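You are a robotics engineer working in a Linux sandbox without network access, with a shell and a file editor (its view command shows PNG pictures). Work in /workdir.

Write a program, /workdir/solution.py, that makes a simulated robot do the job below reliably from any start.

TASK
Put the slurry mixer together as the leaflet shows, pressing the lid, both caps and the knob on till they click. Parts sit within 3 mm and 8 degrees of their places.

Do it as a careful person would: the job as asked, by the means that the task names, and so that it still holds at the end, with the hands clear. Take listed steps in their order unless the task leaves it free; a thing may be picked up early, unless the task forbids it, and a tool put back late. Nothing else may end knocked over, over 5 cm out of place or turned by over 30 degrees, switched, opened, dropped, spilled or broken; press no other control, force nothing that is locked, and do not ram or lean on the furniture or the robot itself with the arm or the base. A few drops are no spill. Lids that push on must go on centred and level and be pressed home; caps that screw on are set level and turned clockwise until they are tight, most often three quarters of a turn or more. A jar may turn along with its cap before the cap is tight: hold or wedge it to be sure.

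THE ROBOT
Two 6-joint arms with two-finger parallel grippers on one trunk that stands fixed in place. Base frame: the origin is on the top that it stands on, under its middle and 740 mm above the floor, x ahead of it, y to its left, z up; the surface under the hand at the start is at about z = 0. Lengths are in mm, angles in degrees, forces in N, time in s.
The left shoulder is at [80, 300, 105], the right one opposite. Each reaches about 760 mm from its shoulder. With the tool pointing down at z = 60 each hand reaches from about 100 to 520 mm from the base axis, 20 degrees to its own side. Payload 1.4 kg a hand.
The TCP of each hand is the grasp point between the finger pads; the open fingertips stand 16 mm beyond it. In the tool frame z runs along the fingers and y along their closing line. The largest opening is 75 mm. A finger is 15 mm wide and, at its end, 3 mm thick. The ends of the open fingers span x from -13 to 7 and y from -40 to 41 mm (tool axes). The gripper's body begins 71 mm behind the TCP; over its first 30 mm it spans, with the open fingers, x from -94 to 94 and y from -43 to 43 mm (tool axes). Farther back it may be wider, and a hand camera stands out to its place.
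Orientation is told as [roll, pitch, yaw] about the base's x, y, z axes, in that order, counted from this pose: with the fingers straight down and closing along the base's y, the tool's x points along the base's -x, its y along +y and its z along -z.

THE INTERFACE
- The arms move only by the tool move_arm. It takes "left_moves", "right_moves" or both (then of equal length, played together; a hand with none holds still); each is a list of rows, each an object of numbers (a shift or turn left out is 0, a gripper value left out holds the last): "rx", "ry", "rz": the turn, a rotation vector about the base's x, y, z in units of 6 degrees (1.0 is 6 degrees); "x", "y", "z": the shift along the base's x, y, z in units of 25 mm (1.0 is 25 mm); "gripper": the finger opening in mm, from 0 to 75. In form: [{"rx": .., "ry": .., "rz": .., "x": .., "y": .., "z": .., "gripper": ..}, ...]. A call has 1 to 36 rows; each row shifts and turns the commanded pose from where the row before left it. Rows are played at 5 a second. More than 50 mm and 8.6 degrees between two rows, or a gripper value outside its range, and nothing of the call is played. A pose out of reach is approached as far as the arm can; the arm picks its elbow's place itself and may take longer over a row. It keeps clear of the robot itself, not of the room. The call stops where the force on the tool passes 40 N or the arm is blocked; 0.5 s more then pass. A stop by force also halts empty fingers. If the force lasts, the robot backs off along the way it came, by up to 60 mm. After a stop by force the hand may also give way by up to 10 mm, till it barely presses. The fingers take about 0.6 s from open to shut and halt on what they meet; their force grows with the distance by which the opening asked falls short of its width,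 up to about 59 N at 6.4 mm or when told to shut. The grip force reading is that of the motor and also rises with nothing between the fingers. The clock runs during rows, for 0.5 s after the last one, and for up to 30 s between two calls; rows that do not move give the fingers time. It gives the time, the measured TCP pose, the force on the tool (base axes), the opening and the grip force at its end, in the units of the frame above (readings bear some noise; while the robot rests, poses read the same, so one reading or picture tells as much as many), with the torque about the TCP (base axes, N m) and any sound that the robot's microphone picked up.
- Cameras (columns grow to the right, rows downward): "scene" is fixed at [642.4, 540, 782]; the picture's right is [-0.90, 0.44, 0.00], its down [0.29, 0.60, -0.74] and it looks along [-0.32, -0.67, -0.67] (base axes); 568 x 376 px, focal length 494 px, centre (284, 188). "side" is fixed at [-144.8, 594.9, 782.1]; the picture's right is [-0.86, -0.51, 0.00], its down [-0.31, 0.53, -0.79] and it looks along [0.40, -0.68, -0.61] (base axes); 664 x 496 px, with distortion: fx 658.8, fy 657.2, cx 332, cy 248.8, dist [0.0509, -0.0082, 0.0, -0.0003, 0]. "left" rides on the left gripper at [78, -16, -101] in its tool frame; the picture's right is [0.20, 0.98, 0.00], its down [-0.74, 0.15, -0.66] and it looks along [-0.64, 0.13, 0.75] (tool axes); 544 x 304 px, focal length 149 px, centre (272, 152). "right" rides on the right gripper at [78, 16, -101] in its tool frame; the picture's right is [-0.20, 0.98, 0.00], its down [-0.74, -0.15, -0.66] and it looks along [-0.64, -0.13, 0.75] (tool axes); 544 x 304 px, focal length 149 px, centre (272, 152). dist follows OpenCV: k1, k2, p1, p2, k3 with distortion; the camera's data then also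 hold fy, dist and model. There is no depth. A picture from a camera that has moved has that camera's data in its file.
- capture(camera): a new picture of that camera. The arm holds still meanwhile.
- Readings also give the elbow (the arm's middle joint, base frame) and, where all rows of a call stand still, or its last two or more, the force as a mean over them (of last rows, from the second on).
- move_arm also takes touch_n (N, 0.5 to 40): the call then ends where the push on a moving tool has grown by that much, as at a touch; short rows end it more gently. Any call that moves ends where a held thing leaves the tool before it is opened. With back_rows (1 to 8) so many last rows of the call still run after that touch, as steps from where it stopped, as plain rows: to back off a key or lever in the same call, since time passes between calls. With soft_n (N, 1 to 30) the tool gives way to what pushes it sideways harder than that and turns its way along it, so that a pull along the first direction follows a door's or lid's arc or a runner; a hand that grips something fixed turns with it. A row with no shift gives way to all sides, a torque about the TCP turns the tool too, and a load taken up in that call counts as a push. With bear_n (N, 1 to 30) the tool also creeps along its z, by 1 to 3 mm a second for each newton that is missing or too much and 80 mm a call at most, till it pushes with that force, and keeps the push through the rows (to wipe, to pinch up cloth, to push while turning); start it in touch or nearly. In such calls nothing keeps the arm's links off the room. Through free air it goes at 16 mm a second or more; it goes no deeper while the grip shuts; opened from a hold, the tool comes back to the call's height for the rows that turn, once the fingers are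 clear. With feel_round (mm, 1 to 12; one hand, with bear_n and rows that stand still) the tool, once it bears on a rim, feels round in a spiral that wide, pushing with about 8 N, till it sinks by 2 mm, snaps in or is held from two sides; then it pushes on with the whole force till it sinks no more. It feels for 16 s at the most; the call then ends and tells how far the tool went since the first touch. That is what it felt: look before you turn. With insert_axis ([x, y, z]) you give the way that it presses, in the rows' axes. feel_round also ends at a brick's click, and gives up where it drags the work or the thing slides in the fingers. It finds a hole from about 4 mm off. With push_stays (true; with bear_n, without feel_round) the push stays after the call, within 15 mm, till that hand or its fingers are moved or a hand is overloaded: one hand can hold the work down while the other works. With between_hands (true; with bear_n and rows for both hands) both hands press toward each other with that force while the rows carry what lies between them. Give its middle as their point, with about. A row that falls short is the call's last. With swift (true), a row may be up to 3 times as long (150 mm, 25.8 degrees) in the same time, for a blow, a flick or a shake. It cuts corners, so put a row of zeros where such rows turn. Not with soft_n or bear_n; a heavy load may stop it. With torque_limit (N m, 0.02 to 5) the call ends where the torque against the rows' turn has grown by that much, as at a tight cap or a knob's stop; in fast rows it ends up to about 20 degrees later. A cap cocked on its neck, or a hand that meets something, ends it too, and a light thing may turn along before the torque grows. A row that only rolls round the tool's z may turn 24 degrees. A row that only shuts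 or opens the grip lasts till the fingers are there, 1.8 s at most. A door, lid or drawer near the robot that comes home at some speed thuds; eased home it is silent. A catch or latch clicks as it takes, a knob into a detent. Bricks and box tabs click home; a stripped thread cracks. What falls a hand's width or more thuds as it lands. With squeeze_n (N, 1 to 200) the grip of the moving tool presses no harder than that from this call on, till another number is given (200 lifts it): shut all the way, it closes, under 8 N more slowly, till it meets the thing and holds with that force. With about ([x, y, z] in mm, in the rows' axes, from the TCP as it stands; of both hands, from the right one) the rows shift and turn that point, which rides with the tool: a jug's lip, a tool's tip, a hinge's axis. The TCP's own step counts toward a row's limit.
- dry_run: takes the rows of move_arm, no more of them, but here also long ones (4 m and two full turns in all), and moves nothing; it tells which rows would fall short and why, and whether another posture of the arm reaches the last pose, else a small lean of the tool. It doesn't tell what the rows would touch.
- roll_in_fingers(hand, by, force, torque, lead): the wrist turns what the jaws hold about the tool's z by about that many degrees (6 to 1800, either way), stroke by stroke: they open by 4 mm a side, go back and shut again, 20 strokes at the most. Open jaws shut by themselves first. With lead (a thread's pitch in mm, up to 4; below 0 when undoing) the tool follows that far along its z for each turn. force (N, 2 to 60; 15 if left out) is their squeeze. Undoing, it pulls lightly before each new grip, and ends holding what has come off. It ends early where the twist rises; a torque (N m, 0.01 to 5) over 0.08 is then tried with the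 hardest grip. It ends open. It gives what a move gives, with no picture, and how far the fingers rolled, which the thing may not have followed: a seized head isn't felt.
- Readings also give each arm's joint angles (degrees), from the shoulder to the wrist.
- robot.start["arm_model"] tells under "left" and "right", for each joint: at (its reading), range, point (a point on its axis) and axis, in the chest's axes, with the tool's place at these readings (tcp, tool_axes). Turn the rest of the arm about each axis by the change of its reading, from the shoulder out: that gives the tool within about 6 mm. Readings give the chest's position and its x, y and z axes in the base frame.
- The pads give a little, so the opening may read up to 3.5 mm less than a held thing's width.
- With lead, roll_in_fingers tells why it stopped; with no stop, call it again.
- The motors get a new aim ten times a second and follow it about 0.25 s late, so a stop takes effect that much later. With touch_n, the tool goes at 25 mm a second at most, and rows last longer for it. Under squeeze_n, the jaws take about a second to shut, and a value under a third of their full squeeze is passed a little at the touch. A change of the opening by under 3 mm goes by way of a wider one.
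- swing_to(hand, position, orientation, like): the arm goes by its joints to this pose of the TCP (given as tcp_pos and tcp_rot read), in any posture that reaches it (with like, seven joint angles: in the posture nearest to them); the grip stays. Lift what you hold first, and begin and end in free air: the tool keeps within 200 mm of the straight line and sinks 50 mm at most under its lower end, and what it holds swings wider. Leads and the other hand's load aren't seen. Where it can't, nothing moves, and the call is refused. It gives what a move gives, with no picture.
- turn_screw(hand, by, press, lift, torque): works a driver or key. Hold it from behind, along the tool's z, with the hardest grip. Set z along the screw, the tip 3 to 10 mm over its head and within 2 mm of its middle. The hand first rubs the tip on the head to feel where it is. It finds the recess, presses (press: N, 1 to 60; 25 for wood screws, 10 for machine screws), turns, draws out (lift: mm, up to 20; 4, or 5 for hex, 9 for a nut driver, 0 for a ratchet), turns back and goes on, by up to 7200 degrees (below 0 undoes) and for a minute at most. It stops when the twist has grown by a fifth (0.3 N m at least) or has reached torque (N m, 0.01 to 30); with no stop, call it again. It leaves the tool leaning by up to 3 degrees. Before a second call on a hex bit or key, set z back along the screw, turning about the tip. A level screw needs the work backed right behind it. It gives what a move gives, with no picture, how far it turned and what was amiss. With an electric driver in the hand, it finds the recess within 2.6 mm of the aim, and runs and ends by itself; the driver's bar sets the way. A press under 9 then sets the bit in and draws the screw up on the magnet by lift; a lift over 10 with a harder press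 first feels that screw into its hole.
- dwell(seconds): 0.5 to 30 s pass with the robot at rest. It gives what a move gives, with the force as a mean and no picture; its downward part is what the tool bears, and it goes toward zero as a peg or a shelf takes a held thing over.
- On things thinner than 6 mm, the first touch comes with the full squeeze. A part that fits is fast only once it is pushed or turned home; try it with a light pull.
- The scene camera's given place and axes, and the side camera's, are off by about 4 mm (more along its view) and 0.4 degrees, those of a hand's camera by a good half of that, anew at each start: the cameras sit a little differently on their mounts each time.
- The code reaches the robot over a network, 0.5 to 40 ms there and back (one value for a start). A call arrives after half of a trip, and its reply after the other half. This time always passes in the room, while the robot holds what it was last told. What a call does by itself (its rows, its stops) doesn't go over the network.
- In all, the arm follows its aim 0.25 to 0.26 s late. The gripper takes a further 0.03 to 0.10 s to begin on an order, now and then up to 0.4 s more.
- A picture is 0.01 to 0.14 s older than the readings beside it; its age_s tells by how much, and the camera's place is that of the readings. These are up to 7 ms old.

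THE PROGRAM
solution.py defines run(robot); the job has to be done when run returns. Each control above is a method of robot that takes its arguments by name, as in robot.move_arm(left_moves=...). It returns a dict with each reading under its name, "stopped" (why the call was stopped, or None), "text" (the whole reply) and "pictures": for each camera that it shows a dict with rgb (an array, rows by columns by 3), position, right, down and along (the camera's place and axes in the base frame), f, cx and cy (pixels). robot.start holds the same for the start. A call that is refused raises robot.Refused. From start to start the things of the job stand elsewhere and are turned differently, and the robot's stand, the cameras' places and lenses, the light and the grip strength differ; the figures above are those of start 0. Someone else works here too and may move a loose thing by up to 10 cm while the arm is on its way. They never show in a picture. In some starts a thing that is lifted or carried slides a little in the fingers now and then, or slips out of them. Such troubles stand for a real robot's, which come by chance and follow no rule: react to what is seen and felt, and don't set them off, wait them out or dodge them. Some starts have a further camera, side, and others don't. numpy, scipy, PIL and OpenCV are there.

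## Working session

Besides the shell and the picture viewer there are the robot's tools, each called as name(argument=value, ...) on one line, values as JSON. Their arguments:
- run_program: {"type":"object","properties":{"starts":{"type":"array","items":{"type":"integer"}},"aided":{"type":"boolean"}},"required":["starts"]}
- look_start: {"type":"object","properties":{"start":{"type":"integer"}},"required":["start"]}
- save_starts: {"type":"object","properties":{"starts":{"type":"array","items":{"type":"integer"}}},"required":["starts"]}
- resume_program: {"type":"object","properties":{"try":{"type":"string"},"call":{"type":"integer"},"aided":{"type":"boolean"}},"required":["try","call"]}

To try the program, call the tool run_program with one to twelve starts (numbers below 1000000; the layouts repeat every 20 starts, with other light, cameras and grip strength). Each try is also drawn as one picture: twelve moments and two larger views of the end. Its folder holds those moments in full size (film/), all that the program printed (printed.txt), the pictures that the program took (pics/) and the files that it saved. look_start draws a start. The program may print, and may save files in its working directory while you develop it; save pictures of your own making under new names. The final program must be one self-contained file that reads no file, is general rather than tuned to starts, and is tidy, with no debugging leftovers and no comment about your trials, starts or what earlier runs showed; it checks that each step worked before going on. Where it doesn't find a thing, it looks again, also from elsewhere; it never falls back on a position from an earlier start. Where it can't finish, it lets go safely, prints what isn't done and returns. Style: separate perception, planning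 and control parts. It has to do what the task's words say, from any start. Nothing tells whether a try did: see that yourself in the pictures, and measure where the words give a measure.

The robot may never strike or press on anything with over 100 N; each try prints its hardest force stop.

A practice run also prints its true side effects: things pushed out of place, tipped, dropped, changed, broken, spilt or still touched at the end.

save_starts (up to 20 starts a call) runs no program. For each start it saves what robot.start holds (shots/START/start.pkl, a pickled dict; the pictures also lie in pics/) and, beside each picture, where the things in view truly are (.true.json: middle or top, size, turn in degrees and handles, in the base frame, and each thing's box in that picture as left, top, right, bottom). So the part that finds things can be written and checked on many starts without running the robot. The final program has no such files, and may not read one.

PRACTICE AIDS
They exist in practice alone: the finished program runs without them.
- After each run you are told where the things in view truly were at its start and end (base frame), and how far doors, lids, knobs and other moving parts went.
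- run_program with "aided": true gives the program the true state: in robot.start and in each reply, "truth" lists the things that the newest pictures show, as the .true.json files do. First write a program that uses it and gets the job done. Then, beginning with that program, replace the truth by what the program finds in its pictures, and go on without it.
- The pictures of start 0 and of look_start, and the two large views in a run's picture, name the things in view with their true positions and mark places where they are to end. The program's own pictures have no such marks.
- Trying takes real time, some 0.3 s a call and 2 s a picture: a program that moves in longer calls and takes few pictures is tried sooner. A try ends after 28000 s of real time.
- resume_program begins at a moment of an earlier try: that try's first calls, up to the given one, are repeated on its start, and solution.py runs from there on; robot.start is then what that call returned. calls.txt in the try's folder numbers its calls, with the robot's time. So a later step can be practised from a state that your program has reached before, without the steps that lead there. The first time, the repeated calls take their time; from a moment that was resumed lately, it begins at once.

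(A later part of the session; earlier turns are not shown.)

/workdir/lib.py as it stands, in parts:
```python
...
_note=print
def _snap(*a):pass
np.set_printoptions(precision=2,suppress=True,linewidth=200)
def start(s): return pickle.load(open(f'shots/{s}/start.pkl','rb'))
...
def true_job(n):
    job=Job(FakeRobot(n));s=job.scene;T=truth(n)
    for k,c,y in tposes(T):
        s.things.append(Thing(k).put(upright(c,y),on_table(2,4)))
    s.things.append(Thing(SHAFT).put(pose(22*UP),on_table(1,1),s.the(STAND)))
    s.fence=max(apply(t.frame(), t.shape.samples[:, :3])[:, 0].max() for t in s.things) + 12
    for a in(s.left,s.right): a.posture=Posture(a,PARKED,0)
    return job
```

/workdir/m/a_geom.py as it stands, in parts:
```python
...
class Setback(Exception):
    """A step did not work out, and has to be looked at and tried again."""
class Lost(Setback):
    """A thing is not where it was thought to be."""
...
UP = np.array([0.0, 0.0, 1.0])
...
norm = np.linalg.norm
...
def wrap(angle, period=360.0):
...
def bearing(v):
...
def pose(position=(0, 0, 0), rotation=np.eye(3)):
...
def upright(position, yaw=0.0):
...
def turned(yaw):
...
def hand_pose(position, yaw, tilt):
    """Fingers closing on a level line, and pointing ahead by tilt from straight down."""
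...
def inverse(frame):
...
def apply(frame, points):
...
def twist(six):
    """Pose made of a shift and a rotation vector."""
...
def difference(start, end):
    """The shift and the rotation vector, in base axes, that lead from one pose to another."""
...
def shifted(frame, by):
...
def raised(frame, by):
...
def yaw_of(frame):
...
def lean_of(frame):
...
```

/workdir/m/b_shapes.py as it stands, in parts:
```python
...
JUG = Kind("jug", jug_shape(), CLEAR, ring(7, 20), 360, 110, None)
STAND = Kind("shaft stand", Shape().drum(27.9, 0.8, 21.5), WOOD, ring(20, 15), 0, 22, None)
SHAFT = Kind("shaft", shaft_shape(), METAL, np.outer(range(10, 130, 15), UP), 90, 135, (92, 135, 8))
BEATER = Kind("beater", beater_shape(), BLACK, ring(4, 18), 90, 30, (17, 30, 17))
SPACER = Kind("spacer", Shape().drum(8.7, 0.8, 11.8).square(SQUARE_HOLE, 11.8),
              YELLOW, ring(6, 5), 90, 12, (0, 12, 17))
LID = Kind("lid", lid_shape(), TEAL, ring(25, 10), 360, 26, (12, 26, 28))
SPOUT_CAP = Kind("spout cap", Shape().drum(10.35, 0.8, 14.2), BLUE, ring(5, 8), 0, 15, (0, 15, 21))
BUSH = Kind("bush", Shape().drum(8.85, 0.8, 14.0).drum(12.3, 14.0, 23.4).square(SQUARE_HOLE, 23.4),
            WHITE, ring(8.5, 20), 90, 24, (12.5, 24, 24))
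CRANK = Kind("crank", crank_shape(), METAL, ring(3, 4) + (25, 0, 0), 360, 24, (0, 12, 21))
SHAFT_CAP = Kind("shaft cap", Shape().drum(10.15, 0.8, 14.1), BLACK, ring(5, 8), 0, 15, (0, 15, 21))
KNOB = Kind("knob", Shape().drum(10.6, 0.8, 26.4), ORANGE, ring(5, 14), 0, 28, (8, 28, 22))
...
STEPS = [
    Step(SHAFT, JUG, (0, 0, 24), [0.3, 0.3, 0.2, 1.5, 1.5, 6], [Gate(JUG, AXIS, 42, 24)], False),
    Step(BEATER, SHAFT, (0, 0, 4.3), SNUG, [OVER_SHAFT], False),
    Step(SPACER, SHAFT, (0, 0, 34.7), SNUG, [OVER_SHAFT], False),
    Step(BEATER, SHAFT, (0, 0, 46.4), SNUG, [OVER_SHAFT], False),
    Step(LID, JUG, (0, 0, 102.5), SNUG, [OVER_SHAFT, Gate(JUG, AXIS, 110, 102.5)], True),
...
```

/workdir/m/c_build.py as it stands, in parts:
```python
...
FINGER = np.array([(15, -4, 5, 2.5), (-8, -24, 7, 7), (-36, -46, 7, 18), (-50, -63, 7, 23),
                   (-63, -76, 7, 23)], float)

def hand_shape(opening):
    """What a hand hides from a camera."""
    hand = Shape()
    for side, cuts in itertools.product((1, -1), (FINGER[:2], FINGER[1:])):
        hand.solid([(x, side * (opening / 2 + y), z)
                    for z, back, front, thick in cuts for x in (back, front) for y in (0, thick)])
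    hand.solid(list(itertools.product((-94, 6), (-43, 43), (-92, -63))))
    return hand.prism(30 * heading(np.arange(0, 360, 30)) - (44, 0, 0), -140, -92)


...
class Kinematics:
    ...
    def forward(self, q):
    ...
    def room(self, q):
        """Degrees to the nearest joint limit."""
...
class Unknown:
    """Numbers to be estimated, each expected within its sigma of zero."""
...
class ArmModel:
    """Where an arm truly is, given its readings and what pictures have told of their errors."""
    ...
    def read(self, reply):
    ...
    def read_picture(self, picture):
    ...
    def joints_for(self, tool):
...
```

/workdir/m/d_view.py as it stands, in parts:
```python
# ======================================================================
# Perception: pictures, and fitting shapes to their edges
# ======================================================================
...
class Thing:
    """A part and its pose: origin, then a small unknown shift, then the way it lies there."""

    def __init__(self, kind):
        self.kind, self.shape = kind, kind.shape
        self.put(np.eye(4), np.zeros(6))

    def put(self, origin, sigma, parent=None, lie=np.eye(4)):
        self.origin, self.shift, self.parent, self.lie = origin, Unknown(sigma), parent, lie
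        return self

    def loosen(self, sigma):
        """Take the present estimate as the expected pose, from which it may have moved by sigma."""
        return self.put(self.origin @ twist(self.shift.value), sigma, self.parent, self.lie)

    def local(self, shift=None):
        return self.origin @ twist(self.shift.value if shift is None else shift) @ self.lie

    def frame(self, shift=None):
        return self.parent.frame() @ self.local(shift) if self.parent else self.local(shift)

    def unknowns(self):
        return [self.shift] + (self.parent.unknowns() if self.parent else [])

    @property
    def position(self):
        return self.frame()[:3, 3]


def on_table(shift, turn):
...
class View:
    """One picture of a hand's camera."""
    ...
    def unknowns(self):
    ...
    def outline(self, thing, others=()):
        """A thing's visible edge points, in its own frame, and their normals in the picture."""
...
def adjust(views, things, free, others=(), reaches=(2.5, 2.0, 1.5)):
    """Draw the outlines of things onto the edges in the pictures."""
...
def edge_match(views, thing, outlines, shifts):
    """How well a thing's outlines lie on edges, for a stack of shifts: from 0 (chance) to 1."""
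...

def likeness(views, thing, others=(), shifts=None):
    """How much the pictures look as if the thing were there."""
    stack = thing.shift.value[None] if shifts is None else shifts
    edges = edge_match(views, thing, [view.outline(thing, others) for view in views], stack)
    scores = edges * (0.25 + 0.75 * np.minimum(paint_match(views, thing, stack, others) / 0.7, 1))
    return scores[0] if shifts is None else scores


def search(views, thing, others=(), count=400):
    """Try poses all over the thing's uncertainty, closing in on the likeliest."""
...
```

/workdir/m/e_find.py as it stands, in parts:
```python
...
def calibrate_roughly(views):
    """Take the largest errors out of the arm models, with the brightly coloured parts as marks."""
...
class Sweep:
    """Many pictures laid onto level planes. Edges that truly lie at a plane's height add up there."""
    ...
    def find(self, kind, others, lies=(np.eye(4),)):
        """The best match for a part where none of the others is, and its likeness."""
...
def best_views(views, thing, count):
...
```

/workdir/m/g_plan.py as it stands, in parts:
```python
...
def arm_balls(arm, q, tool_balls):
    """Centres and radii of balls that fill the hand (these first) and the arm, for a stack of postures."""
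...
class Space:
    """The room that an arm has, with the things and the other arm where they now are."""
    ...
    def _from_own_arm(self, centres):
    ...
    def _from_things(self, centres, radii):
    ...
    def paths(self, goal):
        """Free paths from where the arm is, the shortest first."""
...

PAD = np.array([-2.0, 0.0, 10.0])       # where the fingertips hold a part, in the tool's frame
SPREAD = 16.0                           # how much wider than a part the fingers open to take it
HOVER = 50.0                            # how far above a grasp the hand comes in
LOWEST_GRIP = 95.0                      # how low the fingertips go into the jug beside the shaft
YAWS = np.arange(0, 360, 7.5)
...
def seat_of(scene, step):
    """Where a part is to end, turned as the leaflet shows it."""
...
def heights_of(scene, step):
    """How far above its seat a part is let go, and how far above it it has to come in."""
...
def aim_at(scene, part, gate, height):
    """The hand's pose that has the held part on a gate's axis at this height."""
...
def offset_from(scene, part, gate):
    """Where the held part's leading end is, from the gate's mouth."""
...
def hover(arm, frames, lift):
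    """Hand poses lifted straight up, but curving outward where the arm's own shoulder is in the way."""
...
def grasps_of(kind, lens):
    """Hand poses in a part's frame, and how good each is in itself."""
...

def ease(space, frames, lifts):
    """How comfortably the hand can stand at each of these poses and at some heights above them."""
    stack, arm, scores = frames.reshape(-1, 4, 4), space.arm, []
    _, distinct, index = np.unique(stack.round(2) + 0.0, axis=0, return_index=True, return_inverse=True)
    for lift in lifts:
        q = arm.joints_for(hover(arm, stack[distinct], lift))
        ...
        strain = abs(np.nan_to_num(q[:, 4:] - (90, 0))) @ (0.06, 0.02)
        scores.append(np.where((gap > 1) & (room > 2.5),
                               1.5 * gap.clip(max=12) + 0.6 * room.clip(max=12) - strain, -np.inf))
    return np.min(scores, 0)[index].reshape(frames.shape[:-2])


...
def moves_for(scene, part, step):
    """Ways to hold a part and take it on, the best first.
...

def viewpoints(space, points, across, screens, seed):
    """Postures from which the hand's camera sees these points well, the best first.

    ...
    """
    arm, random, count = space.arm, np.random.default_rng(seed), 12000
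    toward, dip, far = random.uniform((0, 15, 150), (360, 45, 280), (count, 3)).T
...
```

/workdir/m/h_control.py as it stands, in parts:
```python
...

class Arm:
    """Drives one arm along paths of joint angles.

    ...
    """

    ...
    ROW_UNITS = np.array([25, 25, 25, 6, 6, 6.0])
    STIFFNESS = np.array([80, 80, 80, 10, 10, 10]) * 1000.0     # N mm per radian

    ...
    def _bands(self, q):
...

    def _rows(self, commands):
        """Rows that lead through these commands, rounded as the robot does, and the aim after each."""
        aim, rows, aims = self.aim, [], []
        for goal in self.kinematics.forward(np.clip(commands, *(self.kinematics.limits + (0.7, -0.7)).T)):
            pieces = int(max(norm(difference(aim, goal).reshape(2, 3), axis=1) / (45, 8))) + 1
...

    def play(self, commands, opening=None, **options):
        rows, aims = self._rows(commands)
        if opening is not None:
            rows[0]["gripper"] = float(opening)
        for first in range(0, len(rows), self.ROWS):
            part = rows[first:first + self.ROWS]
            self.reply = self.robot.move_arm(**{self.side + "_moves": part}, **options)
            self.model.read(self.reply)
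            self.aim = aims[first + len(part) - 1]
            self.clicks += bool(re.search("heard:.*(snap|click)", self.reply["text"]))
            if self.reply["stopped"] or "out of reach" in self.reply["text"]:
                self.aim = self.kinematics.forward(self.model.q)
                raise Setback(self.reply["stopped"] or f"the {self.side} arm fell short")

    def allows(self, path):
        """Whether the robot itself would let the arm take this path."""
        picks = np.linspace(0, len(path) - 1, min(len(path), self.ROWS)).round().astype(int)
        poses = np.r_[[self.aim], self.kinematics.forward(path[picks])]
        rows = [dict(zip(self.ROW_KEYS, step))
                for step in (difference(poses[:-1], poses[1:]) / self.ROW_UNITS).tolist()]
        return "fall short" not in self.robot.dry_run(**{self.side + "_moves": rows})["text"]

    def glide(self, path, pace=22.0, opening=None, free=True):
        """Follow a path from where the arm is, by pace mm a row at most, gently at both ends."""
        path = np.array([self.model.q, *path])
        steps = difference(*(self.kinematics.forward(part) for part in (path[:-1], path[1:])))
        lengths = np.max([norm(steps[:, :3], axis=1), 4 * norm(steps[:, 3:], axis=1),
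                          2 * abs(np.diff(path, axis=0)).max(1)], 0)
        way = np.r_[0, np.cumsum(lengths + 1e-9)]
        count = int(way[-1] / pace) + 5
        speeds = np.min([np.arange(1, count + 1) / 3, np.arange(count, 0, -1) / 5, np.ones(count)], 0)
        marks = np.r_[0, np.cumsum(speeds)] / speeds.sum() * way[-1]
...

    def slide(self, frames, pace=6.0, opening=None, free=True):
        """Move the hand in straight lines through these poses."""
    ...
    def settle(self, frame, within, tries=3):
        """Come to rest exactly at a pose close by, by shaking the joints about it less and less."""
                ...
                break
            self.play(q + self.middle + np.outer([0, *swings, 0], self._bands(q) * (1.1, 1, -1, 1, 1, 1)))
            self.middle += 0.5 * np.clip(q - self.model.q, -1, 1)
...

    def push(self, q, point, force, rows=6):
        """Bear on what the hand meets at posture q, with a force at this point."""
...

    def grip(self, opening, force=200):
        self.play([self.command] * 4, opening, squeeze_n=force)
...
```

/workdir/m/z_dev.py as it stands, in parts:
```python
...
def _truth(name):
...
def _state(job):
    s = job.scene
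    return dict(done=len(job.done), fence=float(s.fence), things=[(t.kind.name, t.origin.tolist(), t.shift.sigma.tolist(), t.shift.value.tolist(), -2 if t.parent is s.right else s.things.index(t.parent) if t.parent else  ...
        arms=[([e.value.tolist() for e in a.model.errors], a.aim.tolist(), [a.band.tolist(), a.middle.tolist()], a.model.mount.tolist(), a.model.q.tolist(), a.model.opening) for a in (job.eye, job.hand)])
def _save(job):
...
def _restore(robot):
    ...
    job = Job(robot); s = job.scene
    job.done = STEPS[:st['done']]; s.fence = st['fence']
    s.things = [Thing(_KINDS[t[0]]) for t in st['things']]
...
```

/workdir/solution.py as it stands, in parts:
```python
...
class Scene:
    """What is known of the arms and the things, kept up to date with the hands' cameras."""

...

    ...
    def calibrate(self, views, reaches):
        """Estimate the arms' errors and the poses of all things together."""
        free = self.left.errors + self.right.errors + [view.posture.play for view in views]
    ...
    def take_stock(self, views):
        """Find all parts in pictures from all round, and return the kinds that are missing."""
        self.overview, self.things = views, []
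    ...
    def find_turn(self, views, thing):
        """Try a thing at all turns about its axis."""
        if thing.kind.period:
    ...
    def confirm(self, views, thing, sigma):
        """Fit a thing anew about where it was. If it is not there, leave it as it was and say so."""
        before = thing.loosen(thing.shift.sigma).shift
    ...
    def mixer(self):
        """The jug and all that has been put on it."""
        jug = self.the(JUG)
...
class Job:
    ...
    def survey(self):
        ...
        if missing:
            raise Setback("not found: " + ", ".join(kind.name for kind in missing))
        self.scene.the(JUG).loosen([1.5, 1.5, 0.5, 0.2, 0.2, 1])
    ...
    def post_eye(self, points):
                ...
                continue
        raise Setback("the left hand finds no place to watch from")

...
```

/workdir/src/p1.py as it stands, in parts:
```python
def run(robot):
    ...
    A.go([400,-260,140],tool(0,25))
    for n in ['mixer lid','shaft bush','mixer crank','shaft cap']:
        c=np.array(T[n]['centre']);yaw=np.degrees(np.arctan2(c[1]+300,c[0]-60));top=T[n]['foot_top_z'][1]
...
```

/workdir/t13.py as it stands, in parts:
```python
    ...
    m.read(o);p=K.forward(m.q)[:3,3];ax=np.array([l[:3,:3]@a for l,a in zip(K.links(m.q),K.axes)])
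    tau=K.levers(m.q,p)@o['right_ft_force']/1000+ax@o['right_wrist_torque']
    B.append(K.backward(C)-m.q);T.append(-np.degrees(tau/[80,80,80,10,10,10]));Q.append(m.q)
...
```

```bash
cd /workdir && cat > ed.py <<'E'
def sub(f,a,b,n=1):
    s=open(f).read(); assert s.count(a)>=1,(f,a); open(f,'w').write(s.replace(a,b) if n==0 else s.replace(a,b,n))
def between_(f,a,b,new):
    s=open(f).read(); i=s.index(a); j=s.index(b,i) if b else len(s); open(f,'w').write(s[:i]+new+s[j:])
E
cat > m/f_scene.py <<'E'
# ======================================================================
# Perception: keeping track of the scene
# ======================================================================

FOUND = 0.42                                    # the least likeness that counts as a find
THERE = 0.27                                    # the least edge match of a thing that is where expected
LOOSE = on_table(2, 4)                          # how well the pose of a part on the table is known,
IN_HAND = [1.2, 1.2, 1.2, 1.5, 1.5, 3.0]        # that of a held part,
JUG_PLAY = [1.5, 1.5, 0.5, 0.2, 0.2, 1.0]       # and that of the jug


class Scene:
    """What is known of the arms and the things, kept up to date with the hands' cameras."""

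    def __init__(self, robot):
        self.robot = robot
        self.left, self.right = (ArmModel(robot.start, side) for side in ("left", "right"))
        self.things = []
        self.homes = []         # places on the table where parts have stood
        self.fence = 0.0        # the leaflet stands beyond the farthest part

    def other(self, arm):
        return self.left if arm is self.right else self.right

    def the(self, kind):
        return next(thing for thing in self.things if thing.kind is kind)

    def mixer(self):
        """The jug and all that has been put on it."""
        return [thing for thing in self.things if thing.rests_on(self.the(JUG))]

    def held(self):
        return next((thing for thing in self.things if thing.parent is self.right), None)

    def yard(self):
        """Border lines of the area in which nothing stands but the mixer's parts."""
        return ConvexHull(np.array([*self.homes, self.right.kinematics.foot])[:, :2]).equations

    def look(self, *arms):
        pictures = [self.robot.capture(camera=arm.side)["pictures"][arm.side] for arm in arms]
        for arm, picture in zip(arms, pictures):
            arm.read_picture(picture)
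        return [View(arm, picture, self.other(arm)) for arm, picture in zip(arms, pictures)]

    def calibrate(self, views):
        """Estimate the arms' errors and the poses of all things together."""
        free = self.left.errors + self.right.errors + [view.posture.play for view in views]
        adjust(views, self.things, free + [thing.shift for thing in self.things], reaches=(4, 3, 2, 1.5))

    def take_stock(self, views):
        """Find all parts in pictures from all round, and return the kinds that are missing."""
        self.things = []
        calibrate_roughly(views)
        missing = [LID, KNOB, SPOUT_CAP, SPACER, STAND, BEATER, BEATER]
        for faint in ([], [JUG, SHAFT_CAP, BUSH, CRANK], []):
            sweep, missing = Sweep(views), missing + faint
            for kind in list(missing):
                score, thing = sweep.find(kind, self.things)
                _note('find', kind.name, float(score), thing and thing.position)
                if score > FOUND:
                    self.things.append(thing.loosen(on_table(5, 10)))
                    missing.remove(kind)
            self.calibrate(views)
            for thing in self.things:
                self.find_turn(views, thing)
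        if not missing:
            for thing in self.things:
                self.note_home(thing.loosen(JUG_PLAY if thing.kind is JUG else LOOSE))
            shaft = Thing(SHAFT).put(pose(STAND.height * UP), [0.3, 0.3, 0, 1, 1, 10], self.the(STAND))
            self.things.append(shaft)
            self.find_turn(views, shaft)
        return missing

    def note_home(self, thing):
        self.homes.append(thing.position * (1, 1, 0))
        self.fence = max(self.fence, thing.extent()[:, 0].max() + 12)

    def update(self, views):
        """Find again what has been moved or has fallen, and return the things that are still missing."""
        loose = [thing for thing in self.things if not thing.parent]
        gone = [thing for thing in loose if not self.confirm(best_views(views, thing, 6), thing, FOUND)]
        sweep = Sweep(views)
        for thing in list(gone):
            others = [t for t in self.things if not any(t.rests_on(lost) for lost in gone)]
            score, found = sweep.find(thing.kind, others)
            _note('refind', thing.kind.name, float(score), found and found.position, _truth(thing.kind.name))
            if score > FOUND:
                self.find_turn(views, thing.put(found.frame(), thing.shift.sigma))
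                self.note_home(thing)
                gone.remove(thing)
        shaft = self.the(SHAFT)
        if shaft.parent is self.the(STAND):
            self.find_turn(views, shaft)
            gone += [] if self.confirm(best_views(views, shaft, 6), shaft) else [shaft]
        return gone

    def find_turn(self, views, thing):
        """Try a thing at all turns about its axis."""
        if thing.kind.period:
            views, origin, sigma = best_views(views, thing, 9), thing.local(), thing.shift.sigma
            turns = origin @ turned(np.arange(0, thing.kind.period, 5.0))
            best = max(turns, key=lambda turn: likeness(views, thing.put(turn, sigma, thing.parent)))
            adjust(views, [thing.put(best, sigma, thing.parent)], [thing.shift], self.things)

    def confirm(self, views, thing, least=THERE):
        """Fit a thing anew about where it was. If it is not there, leave it as it was and say so."""
        before = thing.loosen().shift
        for scale in (1, 3):
            thing.loosen(scale * np.maximum(before.sigma, LOOSE))
            fit(views, thing, self.things)
            _note('confirm', thing.kind.name, float(presence(views, thing, self.things)), thing.shift.value)
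            if presence(views, thing, self.things) > least:
                thing.loosen(before.sigma)
                return True
            thing.shift = before
        return False

    def refit_hold(self, views):
        """Fit the held part, allowing that it has slid along its axis or swung between the fingers."""
        part = self.held()
        was = part.local()
        stayed = fit(views, part.loosen(), self.things), part.local()
        pad, beside = apply(inverse(was), [PAD, PAD + (0, 1, 0)])
        pivot = upright(pad[2] * UP, bearing(beside - pad))
        slack = [0, 2, 0.4 * (part.kind.waist[1] - part.kind.waist[0]), 3 if part.kind is SHAFT else 10, 0, 0]
        search(views, part.put(was @ pivot, slack, self.right, inverse(pivot)), self.things, 3000)
        score = fit(views, part.put(part.local(), IN_HAND, self.right), self.things)
        _note('hold', float(stayed[0]), float(score), difference(was, stayed[1]), difference(was, part.local()), self.right.opening)
        if score < stayed[0] + 0.05:
            part.put(stayed[1], IN_HAND, self.right)

    def watch(self, views):
        """Fit the poses of the mixer and of the held part."""
        things = self.mixer() + [thing for thing in self.things if thing is self.held()]
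        jug, kinds = self.the(JUG).loosen(), [thing.kind for thing in self.mixer()]
        for thing in things:
            if thing is self.held():
                search(views, thing.loosen(), self.things, 200)
            elif thing.kind is SHAFT and BUSH not in kinds:
                search(views, thing, self.things, 200)
        self.left.posture.play.sigma *= 3
        free = [self.left.posture.play] + [thing.shift for thing in things]
        adjust(views, things, free, self.things, (2.5, 2, 1.5, 1.5))
        _note('watch', *[f'{t.kind.name} {presence(views, t, self.things):.2f} {t.shift.value}' for t in things if t.kind in (JUG, SHAFT, LID, CRANK) or t.parent is self.right])
        _snap(views, things)
        if max(presence(views, t, self.things) for t in (jug, self.the(LID)) if t.rests_on(jug)) < THERE - 0.1:
            raise Lost("the jug is not where it was")

    def sits(self, views, part):
        """Whether a part of the mixer is seen on its seat, rather than higher up or not at all."""
        lifts = np.arange(0, 60.0)
        scores = likeness(views, part, self.things, part.shift.value + np.outer(lifts, np.eye(6)[2]))
        _note('sits', part.kind.name, float(presence(views, part, self.things)), scores[:8], scores[4:].max())
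        return presence(views, part, self.things) > THERE and scores[:3].max() > scores[4:].max()


E
python3 - <<'E'
from ed import *
f='m/d_view.py'
between_(f,'    def put(self','    def local(','''    def put(self, origin, sigma, parent=None, lie=np.eye(4)):
        turn_shows = bool(self.kind.period) or abs(lie[2, 2]) < 0.99
        self.origin, self.parent, self.lie = origin, parent, lie
        self.shift = Unknown(np.multiply(sigma, [1, 1, 1, 1, 1, turn_shows]))
        return self

    def loosen(self, sigma=None):
        """Take the present estimate as the expected pose, from which it may have moved by sigma."""
        sigma = self.shift.sigma if sigma is None else sigma
        return self.put(self.origin @ twist(self.shift.value), sigma, self.parent, self.lie)

''')
sub(f,'''    @property
    def position(self):''','''    def rests_on(self, other):
        return other.shift in self.unknowns()

    def extent(self):
        return apply(self.frame(), self.shape.samples[:, :3])

    @property
    def position(self):''')
sub(f,'''def likeness(''','''def presence(views, thing, others):
    """How well a thing's outlines lie on edges where it is now thought to be."""
    return edge_match(views, thing, [view.outline(thing, others) for view in views], thing.shift.value[None])[0]


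def likeness(''')
sub('m/g_plan.py',"PAD = np.array([-2.0, 0.0, 10.0])       # where the fingertips hold a part, in the tool's frame\n","")
sub('m/c_build.py','''

def hand_shape''','''PAD = np.array([-2.0, 0.0, 10.0])       # where the fingertips hold a part


def hand_shape''')
f='m/h_control.py'
between_(f,'    def play(','    def glide(','''    def play(self, commands, opening=None, **options):
        rows, aims = self._rows(commands)
        if opening is not None:
            rows[0]["gripper"] = float(opening)
        for first in range(0, len(rows), self.ROWS):
            part = rows[first:first + self.ROWS]
            try:
                self.reply = self.robot.move_arm(**{self.side + "_moves": part}, **options)
            except self.robot.Refused as refusal:
                raise Setback(str(refusal)) from refusal
            self.model.read(self.reply)
            self.aim = aims[first + len(part) - 1]
            self.clicks += bool(re.search("heard:.*(snap|click)", self.reply["text"]))
            if self.reply["stopped"] or "out of reach" in self.reply["text"]:
                self.aim = self.kinematics.forward(self.model.q)
                raise Setback(self.reply["stopped"] or f"the {self.side} arm fell short")

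    def allows(self, path, stops=()):
        """Whether the robot itself would let the arm take this path, and then settle at these postures."""
        picks = path[np.linspace(0, len(path) - 1, min(len(path), 26)).round().astype(int)]
        commands = list(picks[1:] + np.sign(np.diff(picks, axis=0)) * self._bands(picks[1:]))
        commands += [q + swing * self.SHAKE * self._bands(q) for q in stops for swing in (-1.6, 1.6)]
        poses = np.r_[[self.aim], self._poses(commands + self.middle)]
        rows = [dict(zip(self.ROW_KEYS, step))
                for step in (difference(poses[:-1], poses[1:]) / self.ROW_UNITS).tolist()]
        try:
            return "fall short" not in self.robot.dry_run(**{self.side + "_moves": rows})["text"]
        except self.robot.Refused:
            return False

''')
sub(f,'''        for goal in self.kinematics.forward(np.clip(commands, *(self.kinematics.limits + (0.7, -0.7)).T)):''','''        for goal in self._poses(commands):''')
sub(f,'''    def _rows(''','''    def _poses(self, commands):
        return self.kinematics.forward(np.clip(commands, *(self.kinematics.limits + (0.7, -0.7)).T))

    def _rows(''')
sub(f,'''self._bands(q) * (1.1, 1, -1, 1, 1, 1))''','''self.SHAKE * self._bands(q))''')
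sub(f,'''    STIFFNESS =''','''    SHAKE = np.array([1.1, 1, -1, 1, 1, 1])     # shoulder against elbow, so that the hand hardly moves
    STIFFNESS =''')
sub(f,'''    def grip(self, opening, force=200):''','''    def grip(self, opening, force=SQUEEZE):''')
sub(f,'''class Arm:''','''SQUEEZE = 40        # N


class Arm:''')
f='m/z_dev.py'
sub(f,"fence=float(s.fence),","fence=float(s.fence), homes=np.array(s.homes).tolist(),")
sub(f,"s.fence = st['fence']","s.fence = st['fence']; s.homes = list(np.array(st['homes']))")
sub('lib.py',"    s.things.append(Thing(SHAFT)","    s.homes=[t.position for t in s.things]\n    s.things.append(Thing(SHAFT)")
sub('lib.py',"def _snap(*a):pass","def _snap(*a):pass\ndef _truth(*a):return ''")
E
cat > m/i_job.py <<'E'
# ======================================================================
# Control: the job
# ======================================================================

PARKED = np.array([0, -20, 95, 70, 90, 0.0])
# Postures, well above all things, from which the hands' cameras together see the whole work area.
TOUR = {
    "left": [(20, -5, 88, 84, 90, -60), (35, 20, 58, 84, 100, -90), (52, 5, 76, 80, 100, -100),
             (50, 28, 52, 70, 80, -30), (58, 20, 58, 84, 90, 40), (45, -5, 88, 84, 90, 0)],
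    "right": [(-10, -5, 88, 84, 90, 0), (-20, -5, 88, 84, 90, -110), (-20, 20, 58, 84, 100, -70),
              (5, 33, 41, 84, 85, -90), (20, -5, 88, 84, 100, -112), (25, -20, 100, 78, 90, -40),
              (10, 20, 58, 84, 90, 10), (35, 25, 52, 84, 80, -30), (58, -5, 88, 84, 95, -20),
              (50, 28, 52, 70, 90, 60), (35, 33, 41, 84, 100, 105), (55, 10, 70, 84, 80, 112),
              (25, -5, 88, 84, 80, 112)]}
TRIES = 10      # for each step


class Job:
    def __init__(self, robot):
        self.scene = Scene(robot)
        self.hand, self.eye = Arm(robot, self.scene.right), Arm(robot, self.scene.left)
        self.random = np.random.default_rng(0)
        self.done = []

    # Getting about

    def travel(self, arm, goal, opening=None, stops=()):
        """Go to a posture through free air, and tell whether there was a way."""
        for path in itertools.islice(Space(self.scene, arm.model, opening).paths(goal), 3):
            if arm.allows(path, stops):
                arm.glide(path, opening=opening)
                return True
        _note('no way', arm.side, goal.round())
        return False

    def park(self, arm):
        if abs(arm.model.q - PARKED).max() > 3 and not self.travel(arm, PARKED):
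            raise Setback(f"the {arm.side} arm finds no free way back")

    def withdraw(self):
        """Lift the right hand, and what it holds, clear of the table or of the mixer."""
        scene, arm = self.scene, self.scene.right
        frame, part = arm.frame(), scene.held()
        bottom = part.extent()[:, 2].min() if part else frame[2, 3] - FINGER[0, 0]
        lift = min(HOVER, 2 * HOVER - bottom)
        if norm((frame[:3, 3] - scene.the(JUG).position)[:2]) < 60:
            lift = max(thing.extent()[:, 2].max() for thing in scene.mixer()) + 18 - bottom
        frames = hover(arm, frame, np.linspace(0, lift, 7)[1:])
        frames = frames[np.minimum.accumulate(arm.kinematics.room(arm.joints_for(frames)) > 1.5)]
        if lift > 2 and len(frames):
            self.hand.slide(frames, 7)

    # Looking

    def tour(self, arms, varied):
        """Pictures of the work area from all round."""
        views = []
        for arm in arms:
            for q in TOUR[arm.side]:
                q = q + varied * self.random.uniform(-1, 1, 6) * (9, 0, 0, 0, 8, 3)
                arm.glide(np.linspace(arm.model.q, q, 20), opening=0)
                views += self.scene.look(arm.model)
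            arm.glide(np.linspace(arm.model.q, PARKED, 20))
        return views

    def survey(self):
        for arm in (self.eye, self.hand):
            arm.slide(hand_pose((*arm.model.frame()[:2, 3], 235), 0, 24), 22)
            arm.glide([PARKED], opening=0)
        for attempt in range(3):
            missing = self.scene.take_stock(self.tour((self.eye, self.hand), attempt > 0))
            if not missing:
                return
        raise Setback("not found: " + ", ".join(kind.name for kind in missing))

    def look_for(self, part):
        """Look round until both the part and the jug are found again."""
        self.park(self.eye)
        self.park(self.hand)
        free = [self.eye] if self.scene.held() else [self.hand, self.eye]
        for attempt in range(2):
            gone = self.scene.update(self.tour(free[:attempt + 1], attempt > 0))
            if part not in gone and self.scene.the(JUG) not in gone:
                return
        raise Lost("not found: " + ", ".join(thing.kind.name for thing in gone))

    def post_eye(self, points, hand_poses):
        """Bring the left camera to where it sees these points while the right hand takes those poses."""
        scene, arm = self.scene, self.scene.right
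        postures = arm.joints_for(hand_poses)
        space = Space(scene, scene.left, other_at=np.r_[[arm.q], postures[arm.kinematics.room(postures) > 0]])
        across = bearing(points.mean(0) - (arm.frame() @ arm.mount)[:3, 3])
        screens = [(hand_shape(arm.opening), hand_poses[0]), (JUG.shape, scene.the(JUG).frame())]
        if not any(self.travel(self.eye, q) for q in viewpoints(space, points, across, screens, self.random)[:6]):
            raise Setback("the left hand finds no place to watch from")

    def watch(self):
        views = self.scene.look(self.scene.left, self.scene.right)
        self.scene.watch(views)
        return views

    # Taking and carrying

    def fetch(self, part, step):
        """Pick a part up, and tell whether it can go to its seat in this hold."""
        scene, hand, arm = self.scene, self.hand, self.scene.right
        width, lifts = part.kind.waist[2], np.array([HOVER, 30, 15, 0])
        for move in moves_for(scene, part, step)[:20]:
            way = arm.joints_for(hover(arm, part.frame() @ move.hold, lifts))
            _note('grasp', part.kind.name, float(move.score), move.final, 'tilt', round(180 - lean_of(move.hold)), way[-1].round(), arm.joints_for(move.place @ move.hold).round())
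            if self.travel(hand, way[0], width + SPREAD, way):
                break
        else:
            raise Lost("there is no way to grasp it")
        for stage in (lifts[1:3], lifts[3:]):
            views = scene.look(arm)
            there = scene.confirm(views, part)
            _snap(views, [part])
            if not there:
                raise Lost("it is not where it was")
            if ease(Space(scene, arm, ignore=[part]), part.frame() @ move.hold, lifts, -3) < -99:
                raise Setback("it has to be grasped another way")
            frames = hover(arm, part.frame() @ move.hold, stage)
            hand.slide(frames, 3 * len(stage))
            _note('down', difference(frames[-1], arm.frame()))
            hand.settle(frames[-1], 1.5)
        if not width - 5 < hand.grip(0) < width + 2:
            raise Lost("the fingers did not close on it")
        _note('grip', float(arm.opening))
        local = inverse(arm.frame()) @ part.frame()
        middle = apply(local, (part.kind.waist[0] + 6) * UP)
        part.put(shifted(local, (0, -middle[1], 0)), IN_HAND, arm)
        self.withdraw()
        return move.final

    def carry(self, part, step, final):
        """Take the held part to above its seat or, failing that, to above a free spot."""
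        scene, arm = self.scene, self.scene.right
        views = scene.look(arm)
        scene.refit_hold(views)
        _snap(views, [part])
        for move in sorted(moves_for(scene, part, step), key=lambda move: move.final != final):
            lift = heights_of(scene, step)[1] if move.final else HOVER
            if self.travel(self.hand, arm.joints_for(hover(arm, move.place @ move.hold, lift))):
                return move
        raise Setback("there is no way to carry it")

    def set_down(self, part, place):
        scene, arm = self.scene, self.scene.right
        scene.refit_hold(scene.look(arm))
        frame = place @ inverse(part.local())
        self.hand.slide(hover(arm, frame, [30, 8]))
        self.hand.slide(hover(arm, frame, -3), 1.5, free=False)
        resting = upright(part.position * (1, 1, 0), yaw_of(part.frame()))
        self.hand.grip(part.kind.waist[2] + SPREAD)
        part.put(resting, LOOSE)
        self.withdraw()

    # Fitting

    def line_up(self, part, gate):
        """Bring the held part to just over a gate, correcting by sight until it is centred."""
        scene, hand = self.scene, self.hand
        for height in (8, 3, 3, 3):
            goal = aim_at(scene, part, gate, gate.touch + height)
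            if norm(difference(goal, scene.right.frame())) > 3:
                hand.slide(goal, 4)
            if height == 3:
                hand.settle(goal, 0.7)
            self.watch()
            _note('lined', offset_from(scene, part, gate), 'miss', difference(goal, hand.model.frame()))
            if height == 3 and norm(offset_from(scene, part, gate)[:2]) < 1.0:
                return

    def thread(self, part, gate):
        scene, hand = self.scene, self.hand
        for _ in range(3):
            self.line_up(part, gate)
            hand.slide(aim_at(scene, part, gate, gate.through - 5), 1.5, free=False)
            _note('in', offset_from(scene, part, gate), hand.reply['right_ft_force'])
            self.watch()
            _note('seen', offset_from(scene, part, gate), _truth(part.kind.name))
            if hand.clicks or offset_from(scene, part, gate)[2] < -0.4 * (gate.touch - gate.through):
                return
        raise Setback("it does not go on")

    def press(self, part):
        """Press the held part down, harder and harder, until it clicks."""
        hand, q, point = self.hand, self.scene.right.q, part.position
        for force in (8, 14, 20, 26, 32):
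            if not hand.clicks:
                hand.push(q, point, -force * UP)
                _note('press', force, hand.reply['right_ft_force'], hand.clicks)
        hand.push(hand.model.q, point, 0 * UP)
        if not hand.clicks:
            raise Setback("it did not click")

    def point_crank(self):
        """With the crank or its knob in the hand, turn the shaft until the crank lies over the handle."""
        scene, arm = self.scene, self.scene.right
        for _ in range(3):
            self.watch()
            shaft = scene.the(SHAFT)
            amiss = wrap(yaw_of(scene.the(JUG).frame()) - yaw_of(scene.the(CRANK).frame()))
            _note('amiss', float(amiss), _truth('mixer crank'), _truth('jug'))
            if abs(amiss) < 2:
                return
            axis, before = pose(scene.the(CRANK).position), arm.frame()
            goal = axis @ turned(amiss) @ inverse(axis) @ before
            self.hand.slide(goal, 1.5, free=False)
            shaft.origin = shaft.origin @ turned(amiss)

    def fit(self, part, step):
        """Put the held part on the mixer, and let go of it there."""
        scene, hand, arm = self.scene, self.hand, self.scene.right
        views = scene.look(arm)
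        scene.refit_hold(views)
        scene.watch(views)
        seat, lowest = seat_of(scene, step)[:3, 3], heights_of(scene, step)[0]
        first = step.gates[0]
        mouth = apply(scene.the(first.host).frame(), (*first.at, first.touch))
        at_mouth = aim_at(scene, part, first, first.touch)
        self.post_eye(np.linspace(mouth + 20 * UP, seat - 10 * UP, 5),
                      raised(at_mouth, np.linspace(0, seat[2] + lowest - mouth[2] - 10, 3)))
        views = scene.look(scene.left, arm)
        scene.refit_hold(views)
        scene.watch(views)
        hand.clicks = 0
        for gate in step.gates:
            self.thread(part, gate)
        if step.clicks:
            self.press(part)
        if part.kind in (CRANK, KNOB):
            self.point_crank()
        if lowest:
            hand.slide(aim_at(scene, part, first, step.seat[2] + lowest), 4, free=False)
        self.let_go(part, step)

    def let_go(self, part, step):
        host = self.scene.the(step.host)
        turn = yaw_of(inverse(host.frame()) @ part.frame())
        if step.host is SHAFT:
            turn -= wrap(turn, 90)
        part.put(upright(step.seat, turn), step.play, host)
        self.hand.grip(part.kind.waist[2] + SPREAD / 2)
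        self.withdraw()

    def inspect(self, part):
        """Make sure by sight that a part sits, if need be from other sides."""
        for attempt in range(3):
            if attempt:
                self.post_eye(part.position + np.outer([-10, 10, 30], UP), self.scene.right.frame()[None])
            if self.scene.sits(self.watch(), part):
                return True
        return False

    # The steps

    def regroup(self, part, step, home, setback):
        """After a setback, get clear and find out where things are."""
        scene, width = self.scene, part.kind.waist[2]
        lost = isinstance(setback, Lost)
        if part is not scene.held():
            self.hand.grip(max(scene.right.opening, width) + 4)
        elif step.clicks and self.hand.clicks:
            self.let_go(part, step)
        elif self.hand.grip(0) < width - 5:
            seat, lost = seat_of(scene, step), True
            if norm((part.position - seat[:3, 3])[:2]) > 6:
                part.put(*home)
            elif step.clicks:
                part.put(raised(seat, 4), IN_HAND)
            else:
                self.let_go(part, step)
        self.withdraw()
        self.park(self.eye)
        if lost:
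            self.look_for(part)

    def carry_out(self, step):
        scene, setback = self.scene, None
        part = next(t for t in scene.things if t.kind is step.kind and t not in scene.mixer())
        home, self.hand.clicks = (part.local(), part.shift.sigma, part.parent), 0
        for attempt in range(TRIES):
            try:
                if setback:
                    self.regroup(part, step, home, setback)
                setback, final = None, attempt % 2 == 1
                if part is not scene.held() and part not in scene.mixer():
                    final = self.fetch(part, step)
                if part is scene.held():
                    move = self.carry(part, step, final)
                    if not move.final:
                        self.set_down(part, move.place)
                        continue
                    self.fit(part, step)
                if not (step.clicks or self.inspect(part)):
                    part.put(*home)
                    raise Lost("it is not on its seat")
                _note('placed', part.kind.name, _truth(part.kind.name), _truth('jug'))
                self.park(self.eye)
                self.done.append(step)
                return
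            except Setback as trouble:
                print(f"Setback with the {part.kind.name}: {trouble}")
                _note('SETBACK', trouble)
                setback = trouble
        raise Setback(f"the {part.kind.name} could not be put on")

    def clear_away(self):
        """Put down what is still held, and take both hands out of the way."""
        part = self.scene.held()
        if part:
            self.withdraw()
            move = self.carry(part, STEPS[len(self.done)], False)
            if not move.final:
                self.set_down(part, move.place)
        self.withdraw()
        self.park(self.eye)
        self.park(self.hand)


def run(robot):
    job = _restore(robot) or Job(robot)
    try:
        if not job.scene.things:
            job.survey()
        for step in STEPS[len(job.done):]:
            _save(job)
            job.carry_out(step)
        print("The mixer is put together.")
    except Setback as trouble:
        print(f"Stopped: {trouble}. Not put on: " + ", ".join(step.kind.name for step in STEPS[len(job.done):]))
    try:
        job.clear_away()
    except Setback as trouble:
        print(f"The hands could not be put away: {trouble}")


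E
python3 - <<'E'
from ed import *
f='m/g_plan.py'
sub(f,'def ease(space, frames, lifts):','def ease(space, frames, lifts, least=1.0):')
sub(f,'(gap > 1) & (room > 2.5)','(gap > least) & (room > least + 1.5)')
sub(f,'screens, seed):','screens, random):')
sub(f,'arm, random, count = space.arm, np.random.default_rng(seed), 12000','arm, count = space.arm, 12000')
E
cat > t20.py <<'E'
from lib import *
for n in eval(sys.argv[1]):
    job=true_job(n);s=job.scene;out=[];t0=time.time()
    for step in STEPS:
        part=next(t for t in s.things if t.kind is step.kind and t not in s.mixer())
        for k in range(4):
            M=moves_for(s,part,step);r=norm(part.position[:2]-(60,-300))
            if not M: out.append(f'{step.kind.name} r{r:.0f} NONE');break
            m=M[0];sp=Space(s,s.right,part.kind.waist[2]+16,[part]);e=ease(sp,part.frame()@m.hold,(0,25,50))
            tilt=-np.degrees(np.arcsin(m.hold[2,0]))
            if k or not m.final or m.score<38: out.append(f'{step.kind.name} r{r:.0f} {e:.0f} {m.score:.0f} t{tilt:.0f}'+('' if m.final else f' ASIDE {wrap(yaw_of(m.place)-yaw_of(s.the(JUG).frame())):.0f}'))
            if m.final: break
            part.put(m.place,LOOSE)
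        host=s.the(step.host);part.put(inverse(host.frame())@seat_of(s,step),step.play,host)
    print(n,'%.0fs'%(time.time()-t0),' | '.join(out),flush=True)
E
python3 t20.py "range(10)" > v/o1 & python3 t20.py "range(10,20)" > v/o2; wait; cat v/o1 v/o2
```

```text
0 6s shaft r516 23 38 t45 | crank r359 22 30 t20 ASIDE 0 | crank r285 24 48 t25
1 6s spout cap r429 19 31 t-5
2 7s spacer r87 7 10 t-30 | crank r252 22 26 t25 ASIDE 0 | crank r262 24 30 t25 ASIDE 0 | crank r262 24 30 t25 ASIDE 0 | crank r262 24 30 t25 ASIDE 0
3 6s bush r125 14 37 t25
4 5s shaft cap r96 24 35 t-30
5 6s crank r135 21 34 t-30
6 5s spacer r454 17 35 t40 | crank r113 NONE
7 7s spout cap r121 24 37 t-10 | bush r96 11 14 t-10 ASIDE 0 | bush r266 23 47 t25 | crank r227 23 30 t20 ASIDE 0 | crank r353 24 49 t25
8 6s crank r104 24 28 t-10 ASIDE 0 | crank r257 24 48 t25
9 7s lid r327 22 30 t25 ASIDE 0 | lid r327 24 49 t25 | crank r392 22 27 t15 ASIDE 0 | crank r327 23 47 t25
10 6s 
11 6s shaft cap r116 23 36 t-30
12 6s spacer r104 24 35 t-15 | crank r121 25 23 t-0 ASIDE 45 | crank r241 23 46 t25
13 6s 
14 6s spacer r420 8 27 t45 | lid r375 22 30 t20 ASIDE 0 | lid r363 24 49 t25
15 6s crank r262 23 34 t-20 | shaft cap r458 7 30 t40
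16 6s 
17 6s crank r172 25 37 t-20
18 6s 
19 7s lid r257 23 29 t15 ASIDE 0 | lid r226 24 49 t25 | crank r272 24 30 t25 ASIDE 0 | crank r287 25 49 t25
```

```bash
cd /workdir && cat > t21.py <<'E'
from lib import *
for n in range(20):
    job=true_job(n);s=job.scene;c=s.the(CRANK);f=np.array([60,-300,0]);j=s.the(JUG)
    print(n,'hub r%.0f pin r%.0f rel yaw %.0f'%(norm(c.position-f),norm(apply(c.frame(),(42,0,0))-f),wrap(yaw_of(c.frame())-bearing(c.position-f))),c.position,'jug r%.0f rel %.0f'%(norm(j.position-f),wrap(yaw_of(j.frame())-bearing(j.position-f))), 'min r',min((round(norm(t.position-f)),t.kind.name) for t in s.things))
job=true_job(2);s=job.scene
for step in STEPS[:7]:
    part=next(t for t in s.things if t.kind is step.kind and t not in s.mixer());host=s.the(step.host);part.put(inverse(host.frame())@seat_of(s,step),step.play,host)
part=s.the(CRANK);step=STEPS[7];sp=Space(s,s.right,37,[part]);H,t=grasps_of(CRANK,s.right.mount[:3,3]);lo,hi=heights_of(s,step)
e=ease(sp,seat_of(s,step)@H,(lo+8,hi))
for k in np.argsort(-e)[:25]: print(round(e[k]),round(-np.degrees(np.arcsin(H[k][2,0]))),round(bearing(H[k][:3,1])-90),s.right.joints_for(seat_of(s,step)@H[k]).round())
E
python3 t21.py
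```

```text
0 hub r359 pin r388 rel yaw 49 [ 372.18 -122.63    0.  ] jug r224 rel -140 min r (224, 'jug')
1 hub r367 pin r330 rel yaw -153 [ 426.32 -278.      0.  ] jug r349 rel -122 min r (152, 'lid')
2 hub r252 pin r252 rel yaw -96 [ 310.65 -270.      0.  ] jug r409 rel 95 min r (87, 'spacer')
3 hub r287 pin r249 rel yaw 157 [ 280.13 -115.15    0.  ] jug r352 rel -122 min r (125, 'bush')
4 hub r181 pin r176 rel yaw 103 [ 239.51 -280.91    0.  ] jug r429 rel -125 min r (96, 'shaft cap')
5 hub r135 pin r174 rel yaw 25 [ 171.3  -376.53    0.  ] jug r313 rel -112 min r (135, 'crank')
6 hub r113 pin r154 rel yaw 15 [ 154.62 -237.86    0.  ] jug r363 rel -119 min r (113, 'crank')
7 hub r227 pin r268 rel yaw -15 [134.82 -85.58   0.  ] jug r356 rel 170 min r (96, 'bush')
8 hub r104 pin r144 rel yaw -21 [ 109.68 -208.86    0.  ] jug r346 rel 48 min r (104, 'crank')
9 hub r392 pin r427 rel yaw 33 [ 424.53 -156.38    0.  ] jug r339 rel -128 min r (109, 'spout cap')
10 hub r233 pin r207 rel yaw 132 [ 292.31 -315.76    0.  ] jug r318 rel -128 min r (167, 'knob')
11 hub r173 pin r171 rel yaw -100 [ 201.55 -200.87    0.  ] jug r331 rel -26 min r (116, 'shaft cap')
12 hub r121 pin r159 rel yaw -29 [ 121.68 -196.      0.  ] jug r294 rel -112 min r (104, 'spacer')
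13 hub r252 pin r241 rel yaw 109 [ 311.13 -279.27    0.  ] jug r331 rel -123 min r (192, 'spacer')
14 hub r295 pin r255 rel yaw -163 [256.45 -79.87   0.  ] jug r351 rel -118 min r (161, 'bush')
15 hub r262 pin r293 rel yaw 47 [ 242.05 -110.97    0.  ] jug r383 rel -121 min r (173, 'spacer')
16 hub r211 pin r200 rel yaw 110 [ 267.82 -333.63    0.  ] jug r425 rel -142 min r (143, 'bush')
17 hub r172 pin r213 rel yaw 15 [ 231.44 -310.16    0.  ] jug r351 rel -125 min r (172, 'crank')
18 hub r266 pin r269 rel yaw 90 [202.77 -75.89   0.  ] jug r314 rel -38 min r (186, 'spout cap')
19 hub r272 pin r250 rel yaw 125 [147.23 -42.49   0.  ] jug r357 rel -121 min r (181, 'spout cap')
22 40 -150 [ 29.  16.  82.  62. 126.  59.]
22 45 -150 [ 31.  14.  87.  58. 131.  59.]
21 50 -150 [ 33.  13.  91.  54. 136.  59.]
21 55 -150 [ 35.  11.  95.  49. 141.  59.]
21 50 -158 [ 34.  18.  83.  64. 138.  71.]
21 55 -158 [ 36.  17.  87.  61. 144.  72.]
21 35 -150 [ 27.  18.  78.  66. 121.  58.]
19 55 -30 [  2.  20.  83.  66.  36. -76.]
19 45 -158 [ 32.  19.  80.  67. 133.  70.]
18 50 -30 [  4.  20.  80.  68.  41. -75.]
18 -35 -210 [-0. 21. 85. 70. 55. 97.]
18 30 -150 [ 25.  21.  73.  70. 116.  58.]
18 40 -158 [ 30.  20.  76.  70. 128.  69.]
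17 45 -30 [  6.  21.  77.  70.  46. -74.]
17 -30 -210 [ 1. 21. 82. 72. 60. 98.]Traceback (most recent call last):
  File "/workdir/t21.py", line 10, in <module>
    for k in np.argsort(-e)[:25]: print(round(e[k]),round(-np.degrees(np.arcsin(H[k][2,0]))),round(bearing(H[k][:3,1])-90),s.right.joints_for(seat_of(s,step)@H[k]).round())
                                        ~~~~~^^^^^^
OverflowError: cannot convert float infinity to integer
```

```bash
cd /workdir && cat > t21.py <<'E'
from lib import *
for n,si in((6,7),(2,2),(7,6),(14,2),(15,8)):
    job=true_job(n);s=job.scene
    for step in STEPS[:si]:
        part=next(t for t in s.things if t.kind is step.kind and t not in s.mixer());host=s.the(step.host);part.put(inverse(host.frame())@seat_of(s,step),step.play,host)
    step=STEPS[si];part=s.the(step.kind);sp=Space(s,s.right,part.kind.waist[2]+16,[part]);H,t=grasps_of(part.kind,s.right.mount[:3,3])
    print(n,part.kind.name,part.position,[(t.kind.name,(t.position-part.position)[:2].round().tolist()) for t in s.things if 0<norm(t.position-part.position)<110])
    q=s.right.joints_for(part.frame()@H);ok=s.right.kinematics.room(q)>2.5;q=q[ok];H=H[ok]
    c,r=arm_balls(s.right,q,sp.balls);a=sp._from_own_arm(c);b=sp._from_things(c[:,:-6],r[:-6])
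    for k in np.argsort(-np.minimum(a,b))[:5]: print('  ',round(a[k]),round(b[k]),round(-np.degrees(np.arcsin(H[k][2,0]))),q[k].round())
E
python3 t21.py
```

```text
6 crank [ 154.62 -237.86    0.  ] []
   -3 1 -35 [ 41.  18. 128.  70.  94.  -5.]
   -4 11 -35 [ 45.  17. 128.  69.  96.  -8.]
   -4 11 -35 [ 50.  16. 129.  69.  98. -11.]
   -7 30 15 [ 31. -41. 154.  57.  79. -46.]
   -7 -8 -30 [ 37.  13. 130.  67.  92.  -3.]
2 spacer [ 125. -242.    0.] [('knob', [43.0, 17.0])]
   2 4 -35 [-12.   1. 147.  63.  73.  26.]
   3 1 -30 [ -5.  -3. 147.  63.  75.  27.]
   7 0 -35 [ -7.   3. 145.  63.  74.  24.]
   -1 2 -10 [ 24. -19. 148.  61.  86.  22.]
   -1 0 -10 [ 20. -20. 149.  61.  86.  26.]
7 bush [ 154. -318.    0.] []
   8 3 -10 [-29. -19. 145.  63.  86.  24.]
   4 3 -10 [-32. -20. 145.  64.  85.  28.]
   2 7 -5 [-26. -25. 147.  63.  88.  27.]
   1 33 -20 [ 25. -14. 145.  65. 101. -33.]
   1 25 -25 [ 32. -10. 145.  65. 104. -33.]
14 spacer [ 432. -104.    0.] [('jug', [-85.0, 7.0]), ('shaft stand', [40.0, 71.0]), ('beater', [-85.0, 7.0]), ('knob', [11.0, -51.0]), ('shaft', [-85.0, 7.0])]
   192 10 -10 [18. 37. 83. 62. 80. 85.]
   92 10 -10 [ 32.  57.  46.  85.  95. -27.]
   190 9 -5 [20. 38. 79. 64. 85. 80.]
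   100 9 -5 [28. 53. 52. 79. 90. -2.]
   159 9 -5 [23. 49. 61. 74. 87. 38.]
15 shaft cap [ 479. -116.    0.] [('jug', [-92.0, 15.0]), ('shaft stand', [-17.0, 108.0]), ('beater', [-92.0, 15.0]), ('shaft', [-92.0, 15.0])]
   184 3 5 [20. 45. 66. 69. 95. 89.]
   221 3 50 [ 11.  30.  99.  29.  44. -61.]
   187 2 -5 [17. 44. 70. 66. 85. 93.]
   210 2 45 [ 12.  35.  88.  44.  47. -71.]
   213 2 50 [ 10.  35.  90.  41.  41. -72.]
```

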